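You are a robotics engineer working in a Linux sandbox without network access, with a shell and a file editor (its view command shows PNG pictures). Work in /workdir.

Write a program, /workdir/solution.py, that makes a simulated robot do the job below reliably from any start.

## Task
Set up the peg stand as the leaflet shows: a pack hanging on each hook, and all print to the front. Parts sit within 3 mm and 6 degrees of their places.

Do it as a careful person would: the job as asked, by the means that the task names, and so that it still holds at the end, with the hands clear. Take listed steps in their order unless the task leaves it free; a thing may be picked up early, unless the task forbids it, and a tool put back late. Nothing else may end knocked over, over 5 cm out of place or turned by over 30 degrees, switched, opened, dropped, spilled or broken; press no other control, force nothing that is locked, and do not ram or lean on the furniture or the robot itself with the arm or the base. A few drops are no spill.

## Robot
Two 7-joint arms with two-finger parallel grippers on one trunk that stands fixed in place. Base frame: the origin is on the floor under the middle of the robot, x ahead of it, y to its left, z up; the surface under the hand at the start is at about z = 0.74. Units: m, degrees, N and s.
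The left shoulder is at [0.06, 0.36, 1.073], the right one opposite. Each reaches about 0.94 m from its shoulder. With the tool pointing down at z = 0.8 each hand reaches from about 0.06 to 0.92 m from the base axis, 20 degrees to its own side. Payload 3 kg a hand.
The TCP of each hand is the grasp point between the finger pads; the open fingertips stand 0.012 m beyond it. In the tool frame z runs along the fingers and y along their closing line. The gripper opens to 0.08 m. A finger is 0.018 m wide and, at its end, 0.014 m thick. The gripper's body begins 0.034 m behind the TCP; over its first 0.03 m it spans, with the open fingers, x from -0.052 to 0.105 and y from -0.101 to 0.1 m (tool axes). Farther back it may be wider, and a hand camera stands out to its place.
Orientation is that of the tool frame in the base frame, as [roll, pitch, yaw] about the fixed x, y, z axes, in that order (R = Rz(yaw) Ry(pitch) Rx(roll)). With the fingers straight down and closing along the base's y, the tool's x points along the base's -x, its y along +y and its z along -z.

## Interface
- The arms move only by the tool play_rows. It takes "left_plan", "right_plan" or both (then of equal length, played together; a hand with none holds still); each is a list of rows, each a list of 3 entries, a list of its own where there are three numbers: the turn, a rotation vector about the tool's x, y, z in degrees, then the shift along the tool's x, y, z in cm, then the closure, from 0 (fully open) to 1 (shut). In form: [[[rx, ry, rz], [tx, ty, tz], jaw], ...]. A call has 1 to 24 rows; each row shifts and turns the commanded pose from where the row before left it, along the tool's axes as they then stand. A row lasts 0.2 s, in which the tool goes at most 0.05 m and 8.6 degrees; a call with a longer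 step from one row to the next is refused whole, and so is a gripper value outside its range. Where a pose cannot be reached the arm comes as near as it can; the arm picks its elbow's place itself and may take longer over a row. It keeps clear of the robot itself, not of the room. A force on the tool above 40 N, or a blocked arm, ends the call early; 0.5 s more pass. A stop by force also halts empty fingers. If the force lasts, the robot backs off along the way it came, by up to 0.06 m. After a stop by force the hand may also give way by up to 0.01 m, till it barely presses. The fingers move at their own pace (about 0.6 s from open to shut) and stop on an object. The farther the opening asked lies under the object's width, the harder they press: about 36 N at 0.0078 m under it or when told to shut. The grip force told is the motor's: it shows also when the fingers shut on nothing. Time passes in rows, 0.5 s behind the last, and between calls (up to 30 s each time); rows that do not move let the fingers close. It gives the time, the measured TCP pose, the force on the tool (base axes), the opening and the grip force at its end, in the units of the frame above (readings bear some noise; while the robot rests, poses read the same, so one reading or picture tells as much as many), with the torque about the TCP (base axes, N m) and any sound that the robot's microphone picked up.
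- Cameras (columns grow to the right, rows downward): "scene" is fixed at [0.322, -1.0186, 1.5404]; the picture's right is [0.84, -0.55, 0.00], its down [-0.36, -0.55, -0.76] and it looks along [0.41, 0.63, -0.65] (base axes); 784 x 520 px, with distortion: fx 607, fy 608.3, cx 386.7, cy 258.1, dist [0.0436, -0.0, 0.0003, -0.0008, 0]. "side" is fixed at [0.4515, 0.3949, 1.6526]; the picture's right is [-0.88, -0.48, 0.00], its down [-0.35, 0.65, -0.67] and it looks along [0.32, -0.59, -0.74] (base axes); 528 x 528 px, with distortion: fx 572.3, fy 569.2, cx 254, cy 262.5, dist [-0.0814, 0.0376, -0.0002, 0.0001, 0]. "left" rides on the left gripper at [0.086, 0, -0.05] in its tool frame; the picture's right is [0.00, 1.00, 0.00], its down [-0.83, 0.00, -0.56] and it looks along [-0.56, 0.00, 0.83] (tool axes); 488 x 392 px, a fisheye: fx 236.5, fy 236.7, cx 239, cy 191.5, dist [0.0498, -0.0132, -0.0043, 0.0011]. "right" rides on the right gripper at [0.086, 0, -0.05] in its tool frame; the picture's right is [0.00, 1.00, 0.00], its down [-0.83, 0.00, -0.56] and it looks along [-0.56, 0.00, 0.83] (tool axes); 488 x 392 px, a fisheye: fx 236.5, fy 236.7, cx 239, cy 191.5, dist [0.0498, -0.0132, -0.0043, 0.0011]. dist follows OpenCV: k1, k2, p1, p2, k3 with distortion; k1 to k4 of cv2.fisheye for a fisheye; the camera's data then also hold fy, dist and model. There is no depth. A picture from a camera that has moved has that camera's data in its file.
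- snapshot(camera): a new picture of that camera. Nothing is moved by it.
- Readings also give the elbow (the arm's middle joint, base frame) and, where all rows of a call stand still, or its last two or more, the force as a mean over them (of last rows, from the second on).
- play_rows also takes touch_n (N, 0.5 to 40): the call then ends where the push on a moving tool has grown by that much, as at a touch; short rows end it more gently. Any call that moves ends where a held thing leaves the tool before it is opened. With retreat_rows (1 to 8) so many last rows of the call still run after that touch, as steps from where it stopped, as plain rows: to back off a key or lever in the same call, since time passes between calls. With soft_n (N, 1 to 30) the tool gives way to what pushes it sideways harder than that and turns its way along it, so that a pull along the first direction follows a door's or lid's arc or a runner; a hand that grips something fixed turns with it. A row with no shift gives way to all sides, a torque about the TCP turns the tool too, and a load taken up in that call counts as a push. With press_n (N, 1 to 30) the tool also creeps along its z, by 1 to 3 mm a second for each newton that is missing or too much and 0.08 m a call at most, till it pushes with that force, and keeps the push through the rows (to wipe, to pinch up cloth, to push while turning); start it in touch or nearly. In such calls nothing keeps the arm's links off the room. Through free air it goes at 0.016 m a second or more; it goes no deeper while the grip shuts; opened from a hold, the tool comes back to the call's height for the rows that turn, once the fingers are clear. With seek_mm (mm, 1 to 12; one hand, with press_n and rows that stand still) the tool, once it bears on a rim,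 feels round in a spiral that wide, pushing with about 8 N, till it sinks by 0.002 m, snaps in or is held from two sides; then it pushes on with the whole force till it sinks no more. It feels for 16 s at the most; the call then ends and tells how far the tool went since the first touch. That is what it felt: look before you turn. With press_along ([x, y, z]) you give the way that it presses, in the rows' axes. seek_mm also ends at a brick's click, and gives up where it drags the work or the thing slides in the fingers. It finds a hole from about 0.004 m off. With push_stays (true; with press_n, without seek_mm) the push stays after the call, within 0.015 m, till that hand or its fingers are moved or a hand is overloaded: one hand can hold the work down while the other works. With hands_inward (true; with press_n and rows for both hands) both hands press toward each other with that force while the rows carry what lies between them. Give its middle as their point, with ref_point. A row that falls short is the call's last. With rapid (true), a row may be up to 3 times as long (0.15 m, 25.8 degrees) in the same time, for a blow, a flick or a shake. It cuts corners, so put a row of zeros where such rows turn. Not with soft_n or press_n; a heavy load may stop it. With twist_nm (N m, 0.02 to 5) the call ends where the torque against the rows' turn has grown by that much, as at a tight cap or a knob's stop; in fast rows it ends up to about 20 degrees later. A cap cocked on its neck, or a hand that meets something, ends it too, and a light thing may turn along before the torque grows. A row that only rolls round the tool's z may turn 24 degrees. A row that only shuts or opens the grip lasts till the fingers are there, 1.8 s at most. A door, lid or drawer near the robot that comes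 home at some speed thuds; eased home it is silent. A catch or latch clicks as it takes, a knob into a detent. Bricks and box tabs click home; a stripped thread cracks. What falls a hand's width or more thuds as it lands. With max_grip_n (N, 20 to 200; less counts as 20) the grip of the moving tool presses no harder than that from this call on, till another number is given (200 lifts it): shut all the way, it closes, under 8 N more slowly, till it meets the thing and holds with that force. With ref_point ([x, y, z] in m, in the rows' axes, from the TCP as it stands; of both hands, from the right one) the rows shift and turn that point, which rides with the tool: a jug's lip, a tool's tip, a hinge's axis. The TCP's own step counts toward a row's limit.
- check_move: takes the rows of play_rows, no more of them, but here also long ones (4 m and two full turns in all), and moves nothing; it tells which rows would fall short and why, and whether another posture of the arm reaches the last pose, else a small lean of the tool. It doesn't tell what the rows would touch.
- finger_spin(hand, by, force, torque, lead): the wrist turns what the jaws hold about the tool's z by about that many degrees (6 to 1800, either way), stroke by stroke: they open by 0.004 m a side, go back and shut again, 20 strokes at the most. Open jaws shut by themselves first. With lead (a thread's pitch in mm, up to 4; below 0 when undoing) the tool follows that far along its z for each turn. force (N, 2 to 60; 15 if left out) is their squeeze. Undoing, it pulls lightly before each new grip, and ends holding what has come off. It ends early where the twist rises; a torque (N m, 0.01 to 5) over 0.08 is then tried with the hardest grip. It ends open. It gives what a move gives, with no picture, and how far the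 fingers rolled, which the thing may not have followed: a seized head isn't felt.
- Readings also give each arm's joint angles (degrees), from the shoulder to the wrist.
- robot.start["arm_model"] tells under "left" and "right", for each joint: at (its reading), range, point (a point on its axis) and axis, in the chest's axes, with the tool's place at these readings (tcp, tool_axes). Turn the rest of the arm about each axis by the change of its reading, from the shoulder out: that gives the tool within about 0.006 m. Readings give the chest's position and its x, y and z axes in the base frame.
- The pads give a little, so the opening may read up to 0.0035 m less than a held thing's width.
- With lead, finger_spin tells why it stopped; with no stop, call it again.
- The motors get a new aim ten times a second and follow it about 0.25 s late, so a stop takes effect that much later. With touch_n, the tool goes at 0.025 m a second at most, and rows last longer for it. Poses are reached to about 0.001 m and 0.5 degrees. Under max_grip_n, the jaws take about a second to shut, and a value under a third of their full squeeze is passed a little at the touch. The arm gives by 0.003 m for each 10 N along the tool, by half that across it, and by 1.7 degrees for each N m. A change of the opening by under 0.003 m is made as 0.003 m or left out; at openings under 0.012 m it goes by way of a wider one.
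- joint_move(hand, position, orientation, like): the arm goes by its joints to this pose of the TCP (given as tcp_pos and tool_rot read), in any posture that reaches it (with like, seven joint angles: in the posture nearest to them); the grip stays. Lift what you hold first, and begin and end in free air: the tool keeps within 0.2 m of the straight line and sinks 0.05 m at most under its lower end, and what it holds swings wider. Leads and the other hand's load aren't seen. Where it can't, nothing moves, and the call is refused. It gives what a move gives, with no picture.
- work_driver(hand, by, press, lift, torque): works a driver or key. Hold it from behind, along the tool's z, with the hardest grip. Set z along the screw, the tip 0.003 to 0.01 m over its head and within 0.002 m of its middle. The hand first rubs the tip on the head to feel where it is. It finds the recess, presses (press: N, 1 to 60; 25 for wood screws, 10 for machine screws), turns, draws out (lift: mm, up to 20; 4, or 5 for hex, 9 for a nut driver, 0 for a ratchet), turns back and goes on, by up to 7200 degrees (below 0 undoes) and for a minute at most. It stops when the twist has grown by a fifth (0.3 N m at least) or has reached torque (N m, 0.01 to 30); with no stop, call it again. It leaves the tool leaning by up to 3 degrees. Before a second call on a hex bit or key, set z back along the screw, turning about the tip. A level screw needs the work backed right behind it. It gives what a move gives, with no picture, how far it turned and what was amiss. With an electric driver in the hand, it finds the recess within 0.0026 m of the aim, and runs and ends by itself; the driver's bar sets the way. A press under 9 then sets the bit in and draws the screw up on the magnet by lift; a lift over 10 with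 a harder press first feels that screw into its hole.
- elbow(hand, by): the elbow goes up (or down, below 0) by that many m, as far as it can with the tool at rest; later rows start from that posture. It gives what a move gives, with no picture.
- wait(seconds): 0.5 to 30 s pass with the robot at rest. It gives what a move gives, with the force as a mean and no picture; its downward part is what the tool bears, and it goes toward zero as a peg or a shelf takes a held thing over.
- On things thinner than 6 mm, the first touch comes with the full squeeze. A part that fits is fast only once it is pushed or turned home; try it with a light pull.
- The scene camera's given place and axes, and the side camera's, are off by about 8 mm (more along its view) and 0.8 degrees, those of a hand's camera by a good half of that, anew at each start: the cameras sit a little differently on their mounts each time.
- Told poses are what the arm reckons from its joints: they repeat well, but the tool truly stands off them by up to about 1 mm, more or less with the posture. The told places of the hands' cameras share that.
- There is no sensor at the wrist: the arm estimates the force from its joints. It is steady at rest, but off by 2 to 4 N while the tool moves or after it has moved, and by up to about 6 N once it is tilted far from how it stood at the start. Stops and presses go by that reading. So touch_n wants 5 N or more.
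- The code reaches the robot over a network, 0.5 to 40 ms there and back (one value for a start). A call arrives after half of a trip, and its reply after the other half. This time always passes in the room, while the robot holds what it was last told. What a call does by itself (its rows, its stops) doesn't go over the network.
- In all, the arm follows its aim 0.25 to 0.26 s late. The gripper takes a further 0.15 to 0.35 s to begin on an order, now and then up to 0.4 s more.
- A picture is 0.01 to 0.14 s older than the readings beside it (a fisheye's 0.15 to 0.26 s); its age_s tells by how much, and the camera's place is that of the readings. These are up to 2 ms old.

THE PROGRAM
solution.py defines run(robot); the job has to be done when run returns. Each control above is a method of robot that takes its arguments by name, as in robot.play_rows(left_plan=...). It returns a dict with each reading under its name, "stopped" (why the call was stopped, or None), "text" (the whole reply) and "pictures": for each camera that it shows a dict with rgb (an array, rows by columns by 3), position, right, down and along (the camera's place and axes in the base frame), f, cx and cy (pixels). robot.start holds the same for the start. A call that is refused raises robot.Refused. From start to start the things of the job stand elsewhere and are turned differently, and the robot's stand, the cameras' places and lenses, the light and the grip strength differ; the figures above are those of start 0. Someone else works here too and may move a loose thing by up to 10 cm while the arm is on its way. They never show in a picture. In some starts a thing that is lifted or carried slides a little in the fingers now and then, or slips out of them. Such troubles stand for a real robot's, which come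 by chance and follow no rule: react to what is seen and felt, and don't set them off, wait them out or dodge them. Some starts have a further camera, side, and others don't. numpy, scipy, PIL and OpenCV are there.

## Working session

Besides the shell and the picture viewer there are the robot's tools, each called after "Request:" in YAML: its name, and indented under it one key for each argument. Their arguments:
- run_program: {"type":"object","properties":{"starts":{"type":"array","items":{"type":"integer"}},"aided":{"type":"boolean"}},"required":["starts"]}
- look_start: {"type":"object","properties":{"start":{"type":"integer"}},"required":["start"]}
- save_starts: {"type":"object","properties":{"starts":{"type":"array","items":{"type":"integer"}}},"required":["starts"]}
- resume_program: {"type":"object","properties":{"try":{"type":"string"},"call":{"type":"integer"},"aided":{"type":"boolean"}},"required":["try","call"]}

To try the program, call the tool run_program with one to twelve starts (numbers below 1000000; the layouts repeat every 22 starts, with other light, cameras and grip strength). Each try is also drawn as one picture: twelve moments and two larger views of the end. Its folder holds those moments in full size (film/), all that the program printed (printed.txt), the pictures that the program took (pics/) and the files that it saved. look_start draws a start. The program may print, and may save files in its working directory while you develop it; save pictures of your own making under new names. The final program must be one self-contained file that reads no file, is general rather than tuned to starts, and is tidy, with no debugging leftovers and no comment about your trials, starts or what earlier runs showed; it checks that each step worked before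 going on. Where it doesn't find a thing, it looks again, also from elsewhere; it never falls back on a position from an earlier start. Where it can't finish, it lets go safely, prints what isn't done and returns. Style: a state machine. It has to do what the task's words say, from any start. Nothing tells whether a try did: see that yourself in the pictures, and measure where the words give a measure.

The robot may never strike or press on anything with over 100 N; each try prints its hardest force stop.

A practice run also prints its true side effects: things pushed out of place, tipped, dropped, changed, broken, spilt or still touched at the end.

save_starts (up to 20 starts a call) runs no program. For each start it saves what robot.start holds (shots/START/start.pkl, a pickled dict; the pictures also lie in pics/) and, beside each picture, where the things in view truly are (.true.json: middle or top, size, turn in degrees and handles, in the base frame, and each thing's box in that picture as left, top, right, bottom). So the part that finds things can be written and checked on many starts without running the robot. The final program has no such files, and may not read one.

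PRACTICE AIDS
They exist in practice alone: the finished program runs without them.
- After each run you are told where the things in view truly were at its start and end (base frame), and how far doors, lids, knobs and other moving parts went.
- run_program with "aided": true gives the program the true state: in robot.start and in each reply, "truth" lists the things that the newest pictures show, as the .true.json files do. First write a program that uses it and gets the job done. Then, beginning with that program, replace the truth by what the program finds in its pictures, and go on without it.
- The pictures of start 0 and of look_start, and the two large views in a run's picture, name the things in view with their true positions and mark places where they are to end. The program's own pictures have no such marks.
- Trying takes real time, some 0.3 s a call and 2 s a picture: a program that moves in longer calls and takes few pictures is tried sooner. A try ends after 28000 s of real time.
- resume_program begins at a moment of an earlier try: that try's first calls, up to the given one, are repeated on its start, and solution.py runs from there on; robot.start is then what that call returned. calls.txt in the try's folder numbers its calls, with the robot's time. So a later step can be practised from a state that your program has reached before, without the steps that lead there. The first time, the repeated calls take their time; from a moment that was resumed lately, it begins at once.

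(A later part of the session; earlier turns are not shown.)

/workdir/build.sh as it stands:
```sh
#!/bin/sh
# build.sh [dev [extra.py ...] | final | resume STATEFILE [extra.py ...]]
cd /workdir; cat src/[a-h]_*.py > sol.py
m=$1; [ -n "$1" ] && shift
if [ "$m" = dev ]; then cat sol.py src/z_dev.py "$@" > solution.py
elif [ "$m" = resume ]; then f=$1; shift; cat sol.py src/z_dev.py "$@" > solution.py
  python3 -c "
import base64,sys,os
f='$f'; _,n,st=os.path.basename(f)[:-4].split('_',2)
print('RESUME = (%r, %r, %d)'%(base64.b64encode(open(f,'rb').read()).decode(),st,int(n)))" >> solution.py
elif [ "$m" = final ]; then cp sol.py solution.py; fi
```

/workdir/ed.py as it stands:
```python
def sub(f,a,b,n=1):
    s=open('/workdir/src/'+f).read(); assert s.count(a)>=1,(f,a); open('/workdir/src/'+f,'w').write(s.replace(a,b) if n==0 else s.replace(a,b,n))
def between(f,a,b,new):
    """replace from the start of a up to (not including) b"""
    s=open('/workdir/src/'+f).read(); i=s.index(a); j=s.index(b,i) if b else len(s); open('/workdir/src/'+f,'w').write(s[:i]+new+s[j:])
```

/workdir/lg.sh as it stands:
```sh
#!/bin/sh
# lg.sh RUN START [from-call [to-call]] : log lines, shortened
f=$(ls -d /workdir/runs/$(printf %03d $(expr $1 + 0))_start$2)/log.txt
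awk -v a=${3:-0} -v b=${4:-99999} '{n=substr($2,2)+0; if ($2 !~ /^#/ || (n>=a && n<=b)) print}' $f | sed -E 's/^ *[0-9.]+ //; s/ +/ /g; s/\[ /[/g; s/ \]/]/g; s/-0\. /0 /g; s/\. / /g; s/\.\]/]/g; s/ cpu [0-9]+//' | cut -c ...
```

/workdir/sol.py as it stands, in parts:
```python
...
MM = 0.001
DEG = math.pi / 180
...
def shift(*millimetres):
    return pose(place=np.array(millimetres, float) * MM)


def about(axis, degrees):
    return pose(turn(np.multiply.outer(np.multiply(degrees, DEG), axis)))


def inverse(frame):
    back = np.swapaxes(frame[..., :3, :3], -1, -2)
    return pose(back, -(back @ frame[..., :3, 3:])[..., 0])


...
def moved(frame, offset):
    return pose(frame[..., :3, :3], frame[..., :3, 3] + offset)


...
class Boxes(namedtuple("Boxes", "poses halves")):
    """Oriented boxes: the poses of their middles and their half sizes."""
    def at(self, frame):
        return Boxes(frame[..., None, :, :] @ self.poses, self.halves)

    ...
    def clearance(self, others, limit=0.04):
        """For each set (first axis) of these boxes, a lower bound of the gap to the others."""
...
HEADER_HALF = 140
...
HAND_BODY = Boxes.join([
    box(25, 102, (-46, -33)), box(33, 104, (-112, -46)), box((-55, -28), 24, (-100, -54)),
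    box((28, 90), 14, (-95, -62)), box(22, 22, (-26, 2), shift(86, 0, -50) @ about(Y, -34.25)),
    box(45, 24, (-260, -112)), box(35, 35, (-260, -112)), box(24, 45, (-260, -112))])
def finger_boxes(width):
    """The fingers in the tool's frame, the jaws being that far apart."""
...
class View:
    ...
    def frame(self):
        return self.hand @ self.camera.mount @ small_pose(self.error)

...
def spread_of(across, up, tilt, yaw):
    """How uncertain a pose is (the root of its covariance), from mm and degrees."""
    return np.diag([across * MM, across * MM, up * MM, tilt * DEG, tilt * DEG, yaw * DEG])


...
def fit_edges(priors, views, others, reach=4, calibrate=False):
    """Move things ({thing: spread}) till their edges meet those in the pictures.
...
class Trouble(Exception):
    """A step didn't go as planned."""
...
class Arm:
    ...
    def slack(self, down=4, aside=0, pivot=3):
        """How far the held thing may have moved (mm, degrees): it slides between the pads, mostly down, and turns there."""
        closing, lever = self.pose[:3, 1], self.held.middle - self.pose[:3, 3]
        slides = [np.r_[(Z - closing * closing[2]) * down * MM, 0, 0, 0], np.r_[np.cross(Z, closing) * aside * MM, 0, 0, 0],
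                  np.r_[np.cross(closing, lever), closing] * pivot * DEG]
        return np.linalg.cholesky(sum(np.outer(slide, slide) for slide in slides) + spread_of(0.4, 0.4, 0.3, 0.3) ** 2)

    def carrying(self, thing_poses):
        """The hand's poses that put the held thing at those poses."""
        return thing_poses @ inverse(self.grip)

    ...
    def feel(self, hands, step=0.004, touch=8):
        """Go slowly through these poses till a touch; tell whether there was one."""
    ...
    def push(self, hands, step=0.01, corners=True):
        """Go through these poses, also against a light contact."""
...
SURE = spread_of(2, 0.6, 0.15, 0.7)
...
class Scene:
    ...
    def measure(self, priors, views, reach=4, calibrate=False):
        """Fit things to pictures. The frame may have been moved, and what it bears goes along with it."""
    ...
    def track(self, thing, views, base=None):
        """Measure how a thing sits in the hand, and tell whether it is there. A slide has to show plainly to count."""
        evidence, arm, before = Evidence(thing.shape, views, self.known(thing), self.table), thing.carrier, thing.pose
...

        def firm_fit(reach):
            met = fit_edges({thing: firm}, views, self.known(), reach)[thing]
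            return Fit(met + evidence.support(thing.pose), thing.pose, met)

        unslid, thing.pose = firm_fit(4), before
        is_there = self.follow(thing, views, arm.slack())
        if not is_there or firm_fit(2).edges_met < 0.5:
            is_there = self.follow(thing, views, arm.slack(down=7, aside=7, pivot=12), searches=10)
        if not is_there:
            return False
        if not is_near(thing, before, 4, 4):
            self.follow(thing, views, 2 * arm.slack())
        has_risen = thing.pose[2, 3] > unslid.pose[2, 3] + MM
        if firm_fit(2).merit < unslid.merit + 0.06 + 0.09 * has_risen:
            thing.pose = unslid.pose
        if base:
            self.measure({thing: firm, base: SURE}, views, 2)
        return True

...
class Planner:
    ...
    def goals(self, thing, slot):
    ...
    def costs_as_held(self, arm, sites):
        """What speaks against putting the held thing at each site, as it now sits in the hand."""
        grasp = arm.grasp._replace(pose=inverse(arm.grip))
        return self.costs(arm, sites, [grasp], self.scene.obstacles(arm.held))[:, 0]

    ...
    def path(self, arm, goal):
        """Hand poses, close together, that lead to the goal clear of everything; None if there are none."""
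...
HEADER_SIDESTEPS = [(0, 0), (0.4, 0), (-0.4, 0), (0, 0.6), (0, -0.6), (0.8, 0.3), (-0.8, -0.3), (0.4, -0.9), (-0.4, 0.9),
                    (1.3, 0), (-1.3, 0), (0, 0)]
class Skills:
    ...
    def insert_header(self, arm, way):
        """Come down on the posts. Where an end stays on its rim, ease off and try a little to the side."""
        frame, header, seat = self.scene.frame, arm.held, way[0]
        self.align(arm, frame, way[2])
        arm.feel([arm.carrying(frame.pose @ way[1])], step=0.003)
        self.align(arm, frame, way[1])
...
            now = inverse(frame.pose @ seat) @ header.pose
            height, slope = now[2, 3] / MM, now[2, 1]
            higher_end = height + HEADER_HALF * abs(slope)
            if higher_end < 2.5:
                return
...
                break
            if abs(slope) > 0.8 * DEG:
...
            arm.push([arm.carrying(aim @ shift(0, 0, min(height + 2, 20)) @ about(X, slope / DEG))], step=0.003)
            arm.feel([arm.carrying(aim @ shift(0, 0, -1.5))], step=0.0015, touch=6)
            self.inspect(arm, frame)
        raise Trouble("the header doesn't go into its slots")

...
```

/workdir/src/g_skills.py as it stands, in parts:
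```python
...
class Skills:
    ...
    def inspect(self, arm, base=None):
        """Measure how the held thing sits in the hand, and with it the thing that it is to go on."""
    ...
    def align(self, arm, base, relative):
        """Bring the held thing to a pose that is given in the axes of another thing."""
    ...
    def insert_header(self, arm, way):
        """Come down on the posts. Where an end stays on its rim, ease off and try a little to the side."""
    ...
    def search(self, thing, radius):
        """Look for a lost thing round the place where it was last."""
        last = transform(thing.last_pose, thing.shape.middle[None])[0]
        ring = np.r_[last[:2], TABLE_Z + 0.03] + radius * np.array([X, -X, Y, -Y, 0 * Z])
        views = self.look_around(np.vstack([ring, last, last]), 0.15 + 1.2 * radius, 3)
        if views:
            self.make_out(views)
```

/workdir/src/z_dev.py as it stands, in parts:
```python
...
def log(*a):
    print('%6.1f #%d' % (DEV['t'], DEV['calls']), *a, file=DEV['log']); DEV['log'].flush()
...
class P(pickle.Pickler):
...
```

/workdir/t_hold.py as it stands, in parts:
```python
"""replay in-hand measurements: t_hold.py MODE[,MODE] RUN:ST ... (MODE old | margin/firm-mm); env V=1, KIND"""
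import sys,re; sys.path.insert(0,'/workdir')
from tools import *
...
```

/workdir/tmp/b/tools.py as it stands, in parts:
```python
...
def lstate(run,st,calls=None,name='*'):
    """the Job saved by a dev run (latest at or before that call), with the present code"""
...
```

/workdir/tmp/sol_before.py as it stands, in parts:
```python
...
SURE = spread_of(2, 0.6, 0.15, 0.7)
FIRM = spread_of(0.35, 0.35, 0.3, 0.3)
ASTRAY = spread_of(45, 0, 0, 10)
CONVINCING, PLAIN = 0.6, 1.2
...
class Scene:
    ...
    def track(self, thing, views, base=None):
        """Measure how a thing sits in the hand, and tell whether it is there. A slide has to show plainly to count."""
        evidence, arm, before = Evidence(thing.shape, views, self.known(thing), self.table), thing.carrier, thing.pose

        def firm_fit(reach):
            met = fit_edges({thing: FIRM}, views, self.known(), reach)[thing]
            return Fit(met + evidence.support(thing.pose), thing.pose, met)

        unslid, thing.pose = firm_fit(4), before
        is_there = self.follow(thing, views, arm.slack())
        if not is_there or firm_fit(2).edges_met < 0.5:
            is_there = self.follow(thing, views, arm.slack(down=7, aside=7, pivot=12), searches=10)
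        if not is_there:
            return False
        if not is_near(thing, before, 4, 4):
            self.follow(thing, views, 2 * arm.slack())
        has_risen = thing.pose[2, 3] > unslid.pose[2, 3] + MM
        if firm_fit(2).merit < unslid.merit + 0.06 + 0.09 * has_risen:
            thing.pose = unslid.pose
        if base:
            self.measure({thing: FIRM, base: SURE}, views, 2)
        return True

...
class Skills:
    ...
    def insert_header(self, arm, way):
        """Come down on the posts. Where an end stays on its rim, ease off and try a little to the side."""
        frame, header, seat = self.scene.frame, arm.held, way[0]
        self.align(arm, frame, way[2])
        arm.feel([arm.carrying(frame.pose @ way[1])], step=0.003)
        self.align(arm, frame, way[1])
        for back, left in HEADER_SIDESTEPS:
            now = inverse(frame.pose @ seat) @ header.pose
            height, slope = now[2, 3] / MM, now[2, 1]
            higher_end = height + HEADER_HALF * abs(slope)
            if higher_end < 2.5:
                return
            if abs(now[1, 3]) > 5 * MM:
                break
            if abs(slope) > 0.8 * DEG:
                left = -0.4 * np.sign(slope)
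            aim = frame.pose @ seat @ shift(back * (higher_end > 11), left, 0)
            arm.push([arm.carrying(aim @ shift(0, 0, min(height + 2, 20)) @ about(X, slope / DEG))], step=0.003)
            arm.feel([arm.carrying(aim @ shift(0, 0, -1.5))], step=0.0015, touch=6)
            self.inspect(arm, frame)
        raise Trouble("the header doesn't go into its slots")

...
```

View /workdir/tmp/a.png

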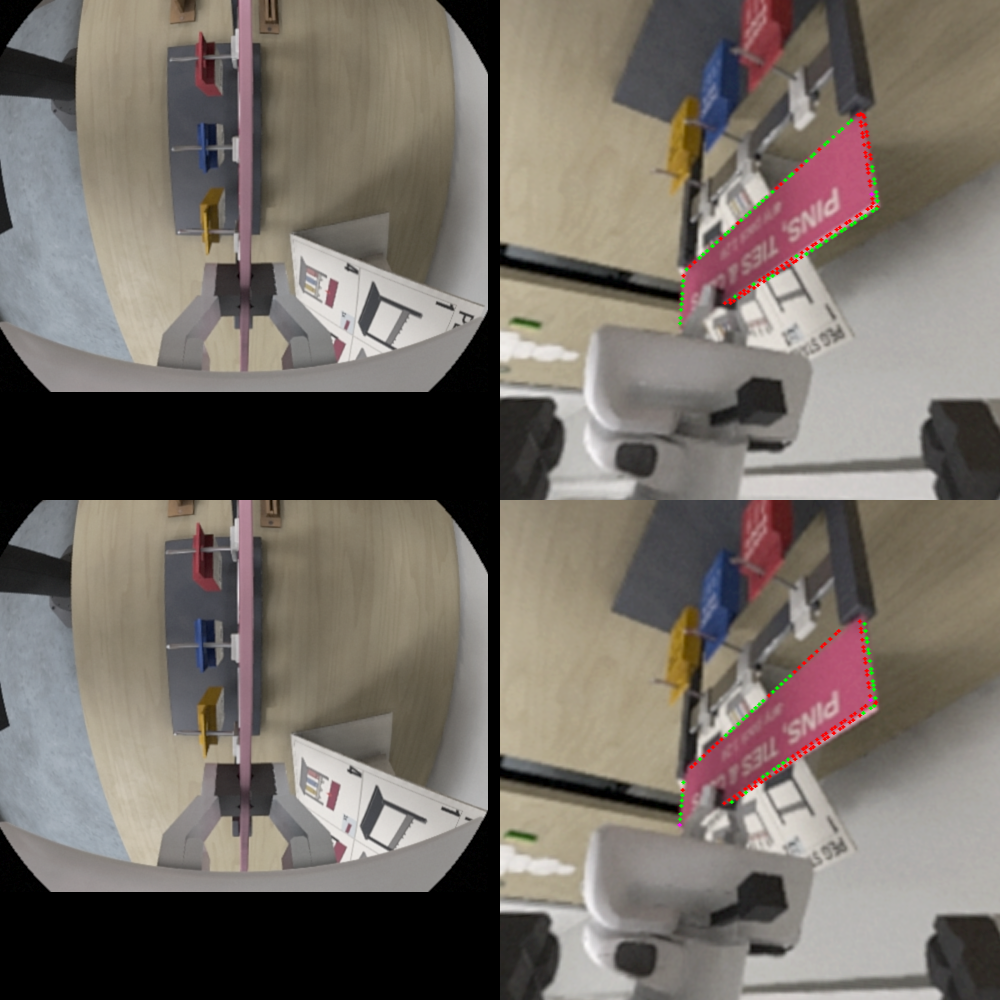

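```bash
cd /workdir && grep -c "is_still_seated" src/e_scene.py && cp sol.py tmp/sol_before.py && mkdir -p tmp/b && cp sol.py tools.py tmp/b/ && sed "s#sys.path.insert(0,'/workdir')#sys.path.insert(0,'/workdir/tmp/b')#" t_hold.py > tmp/b/t_hold.py && cat > tmp/e.py <<'EOF'
import sys; sys.path.insert(0,'/workdir')
from ed import *
sub('e_scene.py','''FIRM = spread_of(0.35, 0.35, 0.3, 0.3)
''','')
sub('e_scene.py','''
        def firm_fit(reach):
            met = fit_edges({thing: FIRM}''','''        firm = arm.slack(down=0, pivot=1)

        def firm_fit(reach):
            met = fit_edges({thing: firm}''')
sub('e_scene.py','self.measure({thing: FIRM, base: SURE}','self.measure({thing: firm, base: SURE}')
between('g_skills.py','''        for back, left in HEADER_SIDESTEPS:''','''            arm.push([arm.carrying(aim @''','''        left, last_slope = 0, 0
        for back, aside in HEADER_SIDESTEPS:
            now = inverse(frame.pose @ seat) @ header.pose
            height, slope = now[2, 3] / MM, now[2, 1]
            higher_end = height + HEADER_HALF * abs(slope)
            if higher_end < 2.5:
                return
            if abs(now[1, 3]) > 8 * MM:
                break
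            if abs(slope) > 0.8 * DEG:
                left -= np.sign(slope) * (0.3 if slope * last_slope < 0 else 0.6)
                aside, last_slope = 0, slope
            aim = frame.pose @ seat @ shift(back * (higher_end > 11), left + aside, 0)
''')
EOF
python3 tmp/e.py && ./build.sh && R="23:44 23:46 23:48 23:47 23:51 21:39 21:34"; (python3 tmp/b/t_hold.py 0.06/0.35 $R > tmp/o1.txt 2>&1 & python3 t_hold.py 0.06/0.35 $R > tmp/o2.txt 2>&1; wait); cut -c1-200 tmp/o1.txt; echo; cut -c1-200 tmp/o2.txt
```

```text
2
23:44 header [107, 108] 18 0.06/0.35 [2 2 2 2 4 5 2 3 3 4 5 6 6 6 6 5 5 4]
23:46 header [86, 87] 39 0.06/0.35 [2 2 2 2 2 1 2 2 2 1 2 3 3 2 2 2 2 2 2 2 2 2 2 2 2 2 3 3 3 3 3 3 3 3 3 2 3 6 7]
23:48 header [84, 85] 39 0.06/0.35 [ 3  3  3  4  3  4  5  6  7  6  6  3  3  3  3  3  3  3  3  3  4  5  2  5  6  5  6  7  8  9  9  9  9  9  9  8  8 11  1]
23:48 header [168, 169] 8 0.06/0.35 [6 6 5 4 4 1 1 1]
23:47 header [108, 109] 6 0.06/0.35 [4 3 3 3 3 2]
21:39 hook [67, 68] 5 0.06/0.35 [3 3 3 3 4]
21:39 hook [82, 83] 10 0.06/0.35 [1 1 1 3 3 4 3 3 3 3]
21:39 hook [152, 153] 10 0.06/0.35 [3 3 3 3 3 2 3 3 4 7]
21:39 hook [177, 178] 7 0.06/0.35 [4 4 4 4 4 4 4]
('header', '0.06/0.35') 135 rms [0.93 2.77 2.76] p90 6.3 max 10.5
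('hook', '0.06/0.35') 130 rms [1.11 1.02 1.65] p90 3.4 max 6.5
('pack', '0.06/0.35') 75 rms [0.74 0.82 0.8 ] p90 1.9 max 3.4

23:44 hook [12, 13] 5 0.06/0.35 [4 2 1 2 2]
23:48 header [168, 169] 8 0.06/0.35 [6 6 5 5 4 4 3 1]
21:39 hook [82, 83] 10 0.06/0.35 [1 1 1 3 3 4 4 4 4 3]
21:39 hook [152, 153] 10 0.06/0.35 [3 3 3 3 3 2 3 3 3 6]
21:39 hook [177, 178] 7 0.06/0.35 [4 4 3 4 4 4 4]
('header', '0.06/0.35') 135 rms [0.83 1.16 1.38] p90 2.6 max 5.8
('hook', '0.06/0.35') 130 rms [1.1  1.06 1.61] p90 3.4 max 6.1
('pack', '0.06/0.35') 75 rms [0.72 0.86 0.76] p90 1.9 max 3.1
```

```bash
cd /workdir && ./build.sh dev
```

```text
(no output)
```

Request:
run_program:
  starts: [45,46,48,49,54,55,56,57,58,59,60,61]
  aided: true

```text
start 45: the program ran to its end; ended at 554 s after 382 calls; force stops 0; side effects: none; picture: runs/024_start45/film.png
truly, at the start (base frame, m): display hook middle [0.68, 0.215, 0.785], turned -90.0 degrees; pack of hair pins middle [0.662, -0.374, 0.793], turned 126.0 degrees; display hook middle [0.68, 0.15, 0.785], turned -90.0 degrees; pack of hair ties middle [0.639, -0.136, 0.793], turned -110.0 degrees; display hook middle [0.68, 0.085, 0.785], turned -90.0 degrees; pack of hair clips middle [0.812, -0.442, 0.793], turned 36.0 degrees; header board middle [0.845, 0.18, 0.781], turned -90.0 degrees; peg stand frame middle [0.76, -0.15, 0.848], turned -90.0 degrees
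truly, at the end (base frame, m): display hook middle [0.77, -0.065, 0.899], turned -90.0 degrees; pack of hair pins middle [0.766, -0.065, 0.839], turned -90.0 degrees; display hook middle [0.77, -0.15, 0.899], turned -90.0 degrees; pack of hair ties middle [0.765, -0.15, 0.839], turned -90.0 degrees; display hook middle [0.77, -0.234, 0.899], turned -90.0 degrees; pack of hair clips middle [0.766, -0.234, 0.839], turned -90.0 degrees; header board middle [0.8, -0.15, 0.975], turned -90.0 degrees
The stand is set up.

start 46: the program ran to its end; ended at 959 s after 609 calls; force stops 0; side effects: none; picture: runs/024_start46/film.png
truly, at the start (base frame, m): display hook middle [0.68, 0.065, 0.785], turned -90.0 degrees; pack of hair pins middle [0.65, -0.561, 0.793], turned 9.0 degrees; display hook middle [0.68, 0.0, 0.785], turned -90.0 degrees; pack of hair ties middle [0.565, -0.737, 0.793], turned -123.0 degrees; display hook middle [0.68, -0.065, 0.785], turned -90.0 degrees; pack of hair clips middle [0.654, -0.625, 0.793], turned -23.0 degrees; header board middle [0.845, 0.03, 0.781], turned -90.0 degrees; peg stand frame middle [0.76, -0.3, 0.848], turned -90.0 degrees
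truly, at the end (base frame, m): display hook middle [0.766, -0.302, 0.899], turned -92.0 degrees; pack of hair pins middle [0.763, -0.217, 0.839], turned -92.0 degrees; display hook middle [0.768, -0.217, 0.899], turned -92.0 degrees; pack of hair ties middle [0.761, -0.301, 0.839], turned -92.0 degrees; display hook middle [0.764, -0.386, 0.899], turned -92.0 degrees; pack of hair clips middle [0.758, -0.386, 0.839], turned -92.0 degrees; header board middle [0.796, -0.303, 0.975], turned -92.0 degrees
PUT: the hook slipped out of the fingers
PUT: the red pack slipped out of the fingers
PUT: the yellow pack slipped out of the fingers
The stand is set up.

start 48: the program ran to its end; ended at 536 s after 360 calls; force stops 0; side effects: none; picture: runs/024_start48/film.png
truly, at the start (base frame, m): display hook middle [0.68, 0.065, 0.785], turned -90.0 degrees; pack of hair pins middle [0.669, -0.555, 0.793], turned 117.0 degrees; display hook middle [0.68, 0.0, 0.785], turned -90.0 degrees; pack of hair ties middle [0.807, -0.551, 0.793], turned 17.0 degrees; display hook middle [0.68, -0.065, 0.785], turned -90.0 degrees; pack of hair clips middle [0.637, -0.329, 0.793], turned -2.0 degrees; header board middle [0.845, 0.03, 0.781], turned -90.0 degrees; peg stand frame middle [0.76, -0.3, 0.848], turned -90.0 degrees
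truly, at the end (base frame, m): display hook middle [0.77, -0.215, 0.899], turned -90.0 degrees; pack of hair pins middle [0.765, -0.215, 0.839], turned -90.0 degrees; display hook middle [0.77, -0.299, 0.899], turned -90.0 degrees; pack of hair ties middle [0.765, -0.3, 0.839], turned -88.0 degrees; display hook middle [0.77, -0.384, 0.899], turned -90.0 degrees; pack of hair clips middle [0.765, -0.384, 0.839], turned -90.0 degrees; header board middle [0.8, -0.3, 0.975], turned -90.0 degrees
The stand is set up.

start 49: the program ran to its end; ended at 716 s after 467 calls; force stops 0; side effects: none; picture: runs/024_start49/film.png
truly, at the start (base frame, m): display hook middle [0.68, 0.115, 0.785], turned -90.0 degrees; pack of hair pins middle [0.731, -0.783, 0.793], turned -157.0 degrees; display hook middle [0.68, 0.05, 0.785], turned -90.0 degrees; pack of hair ties middle [0.6, -0.489, 0.793], turned -150.0 degrees; display hook middle [0.68, -0.015, 0.785], turned -90.0 degrees; pack of hair clips middle [0.77, -0.531, 0.793], turned 116.0 degrees; header board middle [0.845, 0.08, 0.781], turned -90.0 degrees; peg stand frame middle [0.76, -0.25, 0.848], turned -90.0 degrees
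truly, at the end (base frame, m): display hook middle [0.77, -0.165, 0.899], turned -90.0 degrees; pack of hair pins middle [0.765, -0.165, 0.839], turned -90.0 degrees; display hook middle [0.77, -0.25, 0.899], turned -90.0 degrees; pack of hair ties middle [0.765, -0.25, 0.839], turned -90.0 degrees; display hook middle [0.77, -0.335, 0.899], turned -90.0 degrees; pack of hair clips middle [0.765, -0.335, 0.839], turned -90.0 degrees; header board middle [0.8, -0.25, 0.975], turned -90.0 degrees
PUT: the yellow pack slipped out of the fingers
The stand is set up.

start 54: the program ran to its end; ended at 568 s after 379 calls; force stops 0; side effects: none; picture: runs/024_start54/film.png
truly, at the start (base frame, m): display hook middle [0.68, 0.115, 0.785], turned -90.0 degrees; pack of hair pins middle [0.632, -0.496, 0.793], turned -39.0 degrees; display hook middle [0.68, 0.05, 0.785], turned -90.0 degrees; pack of hair ties middle [0.564, -0.216, 0.793], turned 95.0 degrees; display hook middle [0.68, -0.015, 0.785], turned -90.0 degrees; pack of hair clips middle [0.579, -0.423, 0.793], turned -3.0 degrees; header board middle [0.845, 0.08, 0.781], turned -90.0 degrees; peg stand frame middle [0.76, -0.25, 0.848], turned -90.0 degrees
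truly, at the end (base frame, m): display hook middle [0.77, -0.165, 0.899], turned -90.0 degrees; pack of hair pins middle [0.764, -0.165, 0.839], turned -90.0 degrees; display hook middle [0.77, -0.25, 0.899], turned -90.0 degrees; pack of hair ties middle [0.765, -0.25, 0.839], turned -90.0 degrees; display hook middle [0.77, -0.334, 0.899], turned -90.0 degrees; pack of hair clips middle [0.765, -0.334, 0.839], turned -90.0 degrees; header board middle [0.8, -0.25, 0.975], turned -90.0 degrees
The stand is set up.

start 55: the program ran to its end; ended at 584 s after 396 calls; force stops 0; side effects: none; picture: runs/024_start55/film.png
truly, at the start (base frame, m): display hook middle [0.68, 0.115, 0.785], turned -90.0 degrees; pack of hair pins middle [0.736, -0.46, 0.793], turned 40.0 degrees; display hook middle [0.68, 0.05, 0.785], turned -90.0 degrees; pack of hair ties middle [0.716, -0.715, 0.793], turned -17.0 degrees; display hook middle [0.68, -0.015, 0.785], turned -90.0 degrees; pack of hair clips middle [0.81, -0.527, 0.793], turned -163.0 degrees; header board middle [0.845, 0.08, 0.781], turned -90.0 degrees; peg stand frame middle [0.76, -0.25, 0.848], turned -90.0 degrees
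truly, at the end (base frame, m): display hook middle [0.77, -0.165, 0.899], turned -90.0 degrees; pack of hair pins middle [0.765, -0.165, 0.839], turned -90.0 degrees; display hook middle [0.77, -0.25, 0.899], turned -90.0 degrees; pack of hair ties middle [0.765, -0.25, 0.839], turned -90.0 degrees; display hook middle [0.77, -0.334, 0.899], turned -90.0 degrees; pack of hair clips middle [0.765, -0.335, 0.839], turned -90.0 degrees; header board middle [0.799, -0.25, 0.975], turned -90.0 degrees
The stand is set up.

start 56: the program ran to its end; ended at 854 s after 552 calls; force stops 0; side effects: none; picture: runs/024_start56/film.png
truly, at the start (base frame, m): display hook middle [0.73, 0.115, 0.785], turned -90.0 degrees; pack of hair pins middle [0.791, -0.532, 0.793], turned 144.0 degrees; display hook middle [0.73, 0.05, 0.785], turned -90.0 degrees; pack of hair ties middle [0.608, -0.57, 0.793], turned 163.0 degrees; display hook middle [0.73, -0.015, 0.785], turned -90.0 degrees; pack of hair clips middle [0.667, -0.464, 0.793], turned 28.0 degrees; header board middle [0.895, 0.08, 0.781], turned -90.0 degrees; peg stand frame middle [0.81, -0.25, 0.848], turned -90.0 degrees
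truly, at the end (base frame, m): display hook middle [0.82, -0.165, 0.899], turned -90.0 degrees; pack of hair pins middle [0.815, -0.165, 0.839], turned -90.0 degrees; display hook middle [0.82, -0.25, 0.899], turned -90.0 degrees; pack of hair ties middle [0.816, -0.25, 0.839], turned -90.0 degrees; display hook middle [0.82, -0.335, 0.899], turned -90.0 degrees; pack of hair clips middle [0.815, -0.335, 0.839], turned -90.0 degrees; header board middle [0.85, -0.25, 0.975], turned -90.0 degrees
PUT: the blue pack slipped out of the fingers
PUT: the yellow pack slipped out of the fingers
The stand is set up.

start 57: the program ran to its end; ended at 570 s after 387 calls; force stops 0; side effects: none; picture: runs/024_start57/film.png
truly, at the start (base frame, m): display hook middle [0.68, 0.165, 0.785], turned -90.0 degrees; pack of hair pins middle [0.811, -0.478, 0.793], turned 90.0 degrees; display hook middle [0.68, 0.1, 0.785], turned -90.0 degrees; pack of hair ties middle [0.62, -0.14, 0.793], turned 62.0 degrees; display hook middle [0.68, 0.035, 0.785], turned -90.0 degrees; pack of hair clips middle [0.652, -0.55, 0.793], turned 1.0 degrees; header board middle [0.845, 0.13, 0.781], turned -90.0 degrees; peg stand frame middle [0.76, -0.2, 0.848], turned -90.0 degrees
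truly, at the end (base frame, m): display hook middle [0.77, -0.115, 0.899], turned -90.0 degrees; pack of hair pins middle [0.765, -0.115, 0.839], turned -90.0 degrees; display hook middle [0.77, -0.2, 0.899], turned -90.0 degrees; pack of hair ties middle [0.765, -0.2, 0.839], turned -90.0 degrees; display hook middle [0.77, -0.285, 0.899], turned -90.0 degrees; pack of hair clips middle [0.765, -0.285, 0.839], turned -90.0 degrees; header board middle [0.8, -0.2, 0.975], turned -90.0 degrees
The stand is set up.

start 58: the program ran to its end; ended at 560 s after 391 calls; force stops 0; side effects: none; picture: runs/024_start58/film.png
truly, at the start (base frame, m): display hook middle [0.68, 0.115, 0.785], turned -90.0 degrees; pack of hair pins middle [0.68, -0.64, 0.793], turned 78.0 degrees; display hook middle [0.68, 0.05, 0.785], turned -90.0 degrees; pack of hair ties middle [0.705, -0.564, 0.793], turned 48.0 degrees; display hook middle [0.68, -0.015, 0.785], turned -90.0 degrees; pack of hair clips middle [0.813, -0.632, 0.793], turned -79.0 degrees; header board middle [0.845, 0.08, 0.781], turned -90.0 degrees; peg stand frame middle [0.76, -0.25, 0.848], turned -90.0 degrees
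truly, at the end (base frame, m): display hook middle [0.77, -0.165, 0.899], turned -90.0 degrees; pack of hair pins middle [0.765, -0.165, 0.839], turned -90.0 degrees; display hook middle [0.77, -0.25, 0.899], turned -90.0 degrees; pack of hair ties middle [0.765, -0.25, 0.839], turned -90.0 degrees; display hook middle [0.77, -0.335, 0.899], turned -90.0 degrees; pack of hair clips middle [0.766, -0.335, 0.839], turned -90.0 degrees; header board middle [0.8, -0.25, 0.975], turned -90.0 degrees
The stand is set up.

start 59: the program ran to its end; ended at 744 s after 519 calls; force stops 0; side effects: none; picture: runs/024_start59/film.png
truly, at the start (base frame, m): display hook middle [0.68, 0.065, 0.785], turned -90.0 degrees; pack of hair pins middle [0.725, -0.533, 0.793], turned -33.0 degrees; display hook middle [0.68, 0.0, 0.785], turned -90.0 degrees; pack of hair ties middle [0.563, -0.444, 0.793], turned -107.0 degrees; display hook middle [0.68, -0.065, 0.785], turned -90.0 degrees; pack of hair clips middle [0.602, -0.538, 0.793], turned -74.0 degrees; header board middle [0.845, 0.03, 0.781], turned -90.0 degrees; peg stand frame middle [0.76, -0.3, 0.848], turned -90.0 degrees
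truly, at the end (base frame, m): display hook middle [0.77, -0.215, 0.899], turned -90.0 degrees; pack of hair pins middle [0.766, -0.215, 0.839], turned -90.0 degrees; display hook middle [0.77, -0.3, 0.899], turned -90.0 degrees; pack of hair ties middle [0.767, -0.301, 0.839], turned -90.0 degrees; display hook middle [0.77, -0.385, 0.899], turned -90.0 degrees; pack of hair clips middle [0.765, -0.385, 0.839], turned -90.0 degrees; header board middle [0.8, -0.3, 0.975], turned -90.0 degrees
PUT: the yellow pack caught on the hook
PUT: the yellow pack caught on the hook
PUT: the yellow pack caught on the hook
The stand is set up.

start 60: the program ran to its end; ended at 549 s after 381 calls; force stops 0; side effects: none; picture: runs/024_start60/film.png
truly, at the start (base frame, m): display hook middle [0.68, 0.215, 0.785], turned -90.0 degrees; pack of hair pins middle [0.726, -0.608, 0.793], turned -96.0 degrees; display hook middle [0.68, 0.15, 0.785], turned -90.0 degrees; pack of hair ties middle [0.711, -0.36, 0.793], turned 169.0 degrees; display hook middle [0.68, 0.085, 0.785], turned -90.0 degrees; pack of hair clips middle [0.657, -0.617, 0.793], turned 57.0 degrees; header board middle [0.845, 0.18, 0.781], turned -90.0 degrees; peg stand frame middle [0.76, -0.15, 0.848], turned -90.0 degrees
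truly, at the end (base frame, m): display hook middle [0.77, -0.065, 0.899], turned -90.0 degrees; pack of hair pins middle [0.765, -0.065, 0.839], turned -90.0 degrees; display hook middle [0.77, -0.15, 0.899], turned -90.0 degrees; pack of hair ties middle [0.764, -0.151, 0.839], turned -90.0 degrees; display hook middle [0.77, -0.235, 0.899], turned -90.0 degrees; pack of hair clips middle [0.765, -0.235, 0.839], turned -90.0 degrees; header board middle [0.8, -0.15, 0.975], turned -90.0 degrees
The stand is set up.

start 61: the program ran to its end; ended at 794 s after 498 calls; force stops 0; side effects: none; picture: runs/024_start61/film.png
truly, at the start (base frame, m): display hook middle [0.73, 0.165, 0.785], turned -90.0 degrees; pack of hair pins middle [0.632, -0.421, 0.793], turned -75.0 degrees; display hook middle [0.73, 0.1, 0.785], turned -90.0 degrees; pack of hair ties middle [0.684, -0.517, 0.793], turned 31.0 degrees; display hook middle [0.73, 0.035, 0.785], turned -90.0 degrees; pack of hair clips middle [0.709, -0.43, 0.793], turned -101.0 degrees; header board middle [0.895, 0.13, 0.781], turned -90.0 degrees; peg stand frame middle [0.81, -0.2, 0.848], turned -90.0 degrees
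truly, at the end (base frame, m): display hook middle [0.82, -0.199, 0.899], turned -90.0 degrees; pack of hair pins middle [0.815, -0.115, 0.839], turned -90.0 degrees; display hook middle [0.82, -0.284, 0.899], turned -90.0 degrees; pack of hair ties middle [0.815, -0.199, 0.839], turned -90.0 degrees; display hook middle [0.82, -0.115, 0.899], turned -90.0 degrees; pack of hair clips middle [0.815, -0.284, 0.839], turned -90.0 degrees; header board middle [0.85, -0.2, 0.975], turned -90.0 degrees
PUT: the hook slipped out of the fingers
HAND_OVER: the header has slid in the fingers
The stand is set up.
```

```bash
cd /workdir; ./lg.sh 24 46 | grep -E "measure frame|TROUBLE|STOP" | awk '/measure frame/{ if ($0 ~ /moved \[[^]]*[1-9]\.[0-9] /) print; next} {print}' | cut -c1-130 | head -20; echo; ./lg.sh 24 46 | awk '/PUT \(.header/{f=1} f' | grep -E "in seat|feel|track" | cut -c1-120 | sed 's/ True//; s/header //' | head -36
```

```text
#26 measure frame [1, 2, 3, 4, 5] met 0.84 moved [5.1 0 -6.4 -0.3 -0.5 0.3] ERR [-0.7 1.2 0.1] yaw -0.0 tilt 0.0/0
#90 STOP right stopped in row 13 (right hand): the held thing left the tool; the commanded pose is now the measured one F [-0.4, -
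#91 TROUBLE the hook slipped out of the fingers
#298 STOP right stopped in row 5 (right hand): the held thing left the tool; the commanded pose is now the measured one F [-0.8, -
#299 TROUBLE the red pack slipped out of the fingers
#381 measure frame [102, 103] met 0.82 moved [-0.7 1.4 0.4 -0.2 -0.2 0.1] ERR [-0.6 1.2 0.2] yaw -0.1 tilt 0.1/0
#451 STOP right stopped in row 11 (right hand): the held thing left the tool; the commanded pose is now the measured one F [-1.0, 
#452 TROUBLE the yellow pack slipped out of the fingers
#489 measure frame [128, 129] met 0.70 moved [1 0.6 -1.1 0.2 0 -0] ERR [1 1.1 -0.1] yaw 0.0 tilt 0.1/0
#588 measure frame [157, 158] met 0.77 moved [-3 -2.3 -0.4 0 0.4 -1.5] ERR [0.1 1.8 -0] yaw 0.4 tilt 0.0/0

#529 track [137, 138] moved [0.1 1 0.3 1 0 0.4] ERR [0.3 -0.9 1.4] yaw 0.1 tilt 1.0/1
#533 track [139, 140] moved [0.1 -0.1 -0.9 0.1 0.1 0] ERR [0.4 -1 0.6] yaw 0.1 tilt 1.2/1
#533 in seat [-0.4 1.2 36.8 1.1 0.1 0.2]
#539 track [141, 142] moved [0.3 0.8 -0.6 0.2 -0.3 -0] ERR [1.3 0.2 0.4] yaw -0.3 tilt 0.2/0
#539 in seat [0.5 1.4 21.6 0.1 -0.2 -0.2]
#542 feel right left [0.5 -1.5 12.1 0.7 -0.1 -0.1] F [-2.2 -2.4 3.1]
#546 track [143, 144] moved [0.2 1.1 0 0.5 -0.2 0.1] ERR [0.4 0.7 -0.4] yaw 0.0 tilt 1.0/1
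#546 in seat [0.7 0.2 12 0.8 -0.4 0.1]
#548 feel right left [-0.2 -0.3 13.2 0.3 -0.1 0.2] F [-0.7 0.5 0.5]
#552 track [145, 146] moved [0.3 0.9 0.3 0.5 -0.3 0] ERR [1.2 0.5 -0] yaw 0.1 tilt 0.8/1
#552 in seat [0.7 0.7 12.3 0.7 -0.3 0.2]
#554 feel right left [0.5 0 13 0.5 -0.3 0.1] F [2.1 -1.7 1.8]
#558 track [147, 148] moved [0.3 0.6 0.3 0.4 -0.4 0.3] ERR [0.8 0.8 -0.2] yaw 0.2 tilt 1.1/1
#558 in seat [0.6 1 12.3 0.8 -0.7 0.2]
#560 feel right left [0.5 -0.2 10.2 0 -0.2 0.1] F [2.1 1.1 1]
#564 track [149, 150] moved [0.4 0.2 0.1 0.1 -0.4 -0] ERR [0.3 0.7 -0.6] yaw -0.1 tilt 0.7/0
#564 in seat [0.9 -0.7 9 0.2 -0.7 0]
#566 feel right left [0.3 0.5 8.4 0 -0.3 0.1] F [6.5 -0.7 1.8]
#570 track [151, 152] moved [0.7 0.2 0.1 0.2 -0.7 0.1] ERR [1.2 0.7 -0.2] yaw 0.0 tilt 0.8/0
#570 in seat [1.2 -0.6 7.2 0.2 -0.8 0.1]
#572 feel right left [0.9 -0.4 7 0 -0.1 0] F [2.8 0.9 2.9]
#576 track [153, 154] moved [-0.4 0 -0.5 -0.1 0.8 -0] ERR [1 0.7 -0.9] yaw -0.0 tilt 0.7/0
#576 in seat [1.1 -1.1 5.2 0.1 0.8 0.1]
#578 feel right left [0.8 -0.3 6.1 0.1 -0.2 0.4] F [7.1 0.1 0.7]
#582 track [155, 156] moved [0.3 0.4 0.4 0.2 -0.5 -0.2] ERR [0 1.6 -0.2] yaw -0.1 tilt 0.4/1
#582 in seat [-0.3 -0.1 6 0.2 0.1 0]
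#584 feel right left [-1.7 -0.8 6.9 0 0.6 -0.8] F [2.7 0.4 1.3]
#588 track [157, 158] moved [1.1 0 0.4 0.1 -0.7 -0.7] ERR [0.2 1.4 -0.5] yaw 0.4 tilt 0.7/0
#588 in seat [1.1 -0.4 6.1 0.2 -0.7 0]
#590 feel right False left [0.7 -0.9 2.1 0.3 -0.4 0.1] F [5.8 -0.3 4.3]
#594 track [159, 160] moved [0.7 0.1 -0.1 0 -0.7 -0.1] ERR [0.6 1.5 0.1] yaw 0.4 tilt 1.2/0
#594 in seat [1.3 0 0.4 0.3 -1.2 -0]
```

```bash
cd /workdir && ./lg.sh 24 59 | awk '/PLAN \(.yellow/{f=1} /PLAN \(.header/{f=0} f' | grep -vE "follow|measure|CHOOSE|PLAN" | cut -c1-130 | sed 's/ True//; s/yellow pack //' | head -32
```

```text
#250 route origin lean0 right y[-4 0 82] from[-12 0 99] cam[-10 0 -1] | prong lean0 right 
#250 PICK ('yellow pack', 2)
#266 jaws right 0 {'max_grip_n': 20} -> 0.045 F [-0.6 -1.3 0.3]
#267 route prong lean0 right 
#267 PUT ('yellow pack', 2)
#273 track [73, 74] moved [-0.7 0.6 0 0.4 0.6 0.1] ERR [0.6 0.5 0.9] yaw 0.2 tilt 0.8/1
#277 track [75, 76] moved [0.1 -0.1 -0.2 0 0.1 0.2] ERR [0.8 0.4 0.7] yaw 0.3 tilt 0.7/1
#279 feel right left [-6.6 -0.3 -0.9 -0.1 -0.7 -0.1] F [-5.7 -0.4 1.5]
#279 TROUBLE the caught on the hook
#279 RECOVER ('yellow pack', 2)
#285 track [77, 78] moved [-0.1 -0.1 0.1 -0.3 0.1 0] ERR [0.5 0.6 0.5] yaw 0.4 tilt 0.5/1
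#285 route prong lean0 right 
#285 PUT ('yellow pack', 2)
#293 track [79, 80] moved [0 -0.1 0.1 -0.1 0.1 0] ERR [0.4 0.8 0.6] yaw -0.1 tilt 1.6/2
#297 track [81, 82] moved [0.1 -0.4 -0.1 0 0 -0] ERR [0.5 0.5 0.5] yaw -0.1 tilt 1.5/2
#299 feel right left [-6.9 -0.1 0 0 -0.3 -0.1] F [-0.9 -0.4 -0.4]
#299 TROUBLE the caught on the hook
#299 RECOVER ('yellow pack', 2)
#305 track [83, 84] moved [0 0.2 0.1 0 -0.1 -0] ERR [0.6 0.8 0.8] yaw -0.2 tilt 1.0/1
#305 route prong lean0 right 
#305 PUT ('yellow pack', 2)
#312 track [85, 86] moved [-0.1 0.1 0.1 0 0 0] ERR [0.2 0.1 0.7] yaw -0.1 tilt 1.0/1
#316 track [87, 88] moved [-0.1 -0.2 -0.1 0 0 -0.1] ERR [0.2 -0.2 0.7] yaw -0.2 tilt 1.0/1
#318 feel right left [-6 -0.1 -0.7 0.2 -0.6 0.2] F [-5 -0.4 1]
#318 TROUBLE the caught on the hook
#318 RECOVER ('yellow pack', 2)
#319 LAY_ASIDE ('yellow pack', 2)
#325 LOST (0.6099 -0.5452 0.7414)[-0.3 0 135.7]
#325 SEARCH ('yellow pack', 2)
#335 find [89, 90, 91] [1.74, 1.74, 1.74] (0.6100 -0.5449 0.7405)[0 0.1 135.5] ERR [-0.1 0.2 0.5] yaw -0.5 tilt 0.1/0
#335 route origin lean0 right y[-5 0 82] from[-26 0 97] cam[10 0 3] | prong lean0 right 
#335 PICK ('yellow pack', 2)
```

```bash
cd /workdir && cat > tmp/e.py <<'EOF'
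import sys; sys.path.insert(0,'/workdir')
from ed import *
between('g_skills.py','''    def insert_header''','''    def lay_aside''','''    def insert_header(self, arm, way):
        """Come down on the posts. Where an end stays on its rim, ease off and try a little to the side."""
        frame, header, seat = self.scene.frame, arm.held, way[0]
        self.align(arm, frame, way[2])
        arm.feel([arm.carrying(frame.pose @ way[1])], step=0.003)
        self.align(arm, frame, way[1])
        left, last_slope, is_in_slots = 0, 0, False
        for back, aside in HEADER_SIDESTEPS:
            now = inverse(frame.pose @ seat) @ header.pose
            height, slope = now[2, 3] / MM, now[2, 1]
            higher_end = height + HEADER_HALF * abs(slope)
            if higher_end < (7 if is_in_slots else 2.5):
                return
            if abs(now[1, 3]) > 8 * MM:
                break
            is_in_slots = higher_end < 11
            if is_in_slots:
                goal = moved(arm.pose, -(height + 1.5) * MM * Z)
            else:
                if abs(slope) > 0.6 * DEG:
                    left -= np.sign(slope) * (0.3 if slope * last_slope < 0 else 0.6)
                    aside, last_slope = 0, slope
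                aim = frame.pose @ seat @ shift(back, left + aside, 0)
                arm.push([arm.carrying(aim @ shift(0, 0, min(height + 2, 20)) @ about(X, slope / DEG))], step=0.003)
                goal = arm.carrying(aim @ shift(0, 0, -1.5))
            arm.feel([goal], step=0.0015, touch=6)
            self.inspect(arm, frame)
        raise Trouble("the header doesn't go into its slots")

''')
EOF
python3 tmp/e.py && ./build.sh && cat > tmp/t.py <<'EOF'
import sys,time; sys.path.insert(0,'/workdir')
from tools import *
import re
m,job=lstate(24,59,267,'plan'); h=job.task.thing; a=h.carrier; P=job.planner; sc=job.scene
s=P.goals(*job.task)[0]
for back in (0,6.5):
    hand=a.carrying(s.way[1]@m.shift(-back,0,0))
    for t in [sc.frame]+sc.hooks+sc.packs[:2]:
        g=[round(1e3*m.Boxes(m.HAND_BODY.poses[k:k+1],m.HAND_BODY.halves[k:k+1]).at(hand).clearance(t.solid)[0],1) for k in range(8)]+[round(1e3*m.finger_boxes(a.width).at(hand).clearance(t.solid)[0],1)]
        if min(g)<10: print(back,t.name,np.array(g))
print(P.costs_as_held(a,[s]))
import collections; C=collections.Counter()
for f in glob.glob('runs/02[1-4]_start*/log.txt'):
    last=None
    for l in open(f):
        k=re.search(r'(y|x)\[([^]]*)\] from\[([^]]*)\] cam\[ *(-?\d+)[^]]*\] \| prong',l)
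        if k: last=(k.group(1),k.group(2).split()[2],k.group(3).split()[0],k.group(4)); C[last,'n']+=1
        if 'caught' in l: C[last,'caught']+=1
for k in sorted(C): print(k,C[k])
EOF
python3 tmp/t.py
```

```text
0 frame [11.9  5.8 18.7 40.  40.  33.7 33.7 33.7 21.4]
0 hook [11.9  9.7  6.5 40.  40.  40.  40.  40.  21.1]
0 hook [11.8  9.8 40.  40.  40.  40.  40.  40.  24.5]
6.5 hook [14.2 13.6  7.3 40.  40.  40.  40.  40.  21. ]
[1.6]
(('y', '80', '-12', '10'), 'n') 6
(('y', '81', '-37', '-9'), 'n') 3
(('y', '81', '-37', '9'), 'n') 4
(('y', '81', '-62', '-8'), 'n') 3
(('y', '82', '-12', '-10'), 'caught') 3
(('y', '82', '-12', '-10'), 'n') 3
(('y', '82', '-12', '10'), 'n') 9
(('y', '82', '-26', '-10'), 'n') 17
(('y', '82', '-26', '10'), 'n') 142
```

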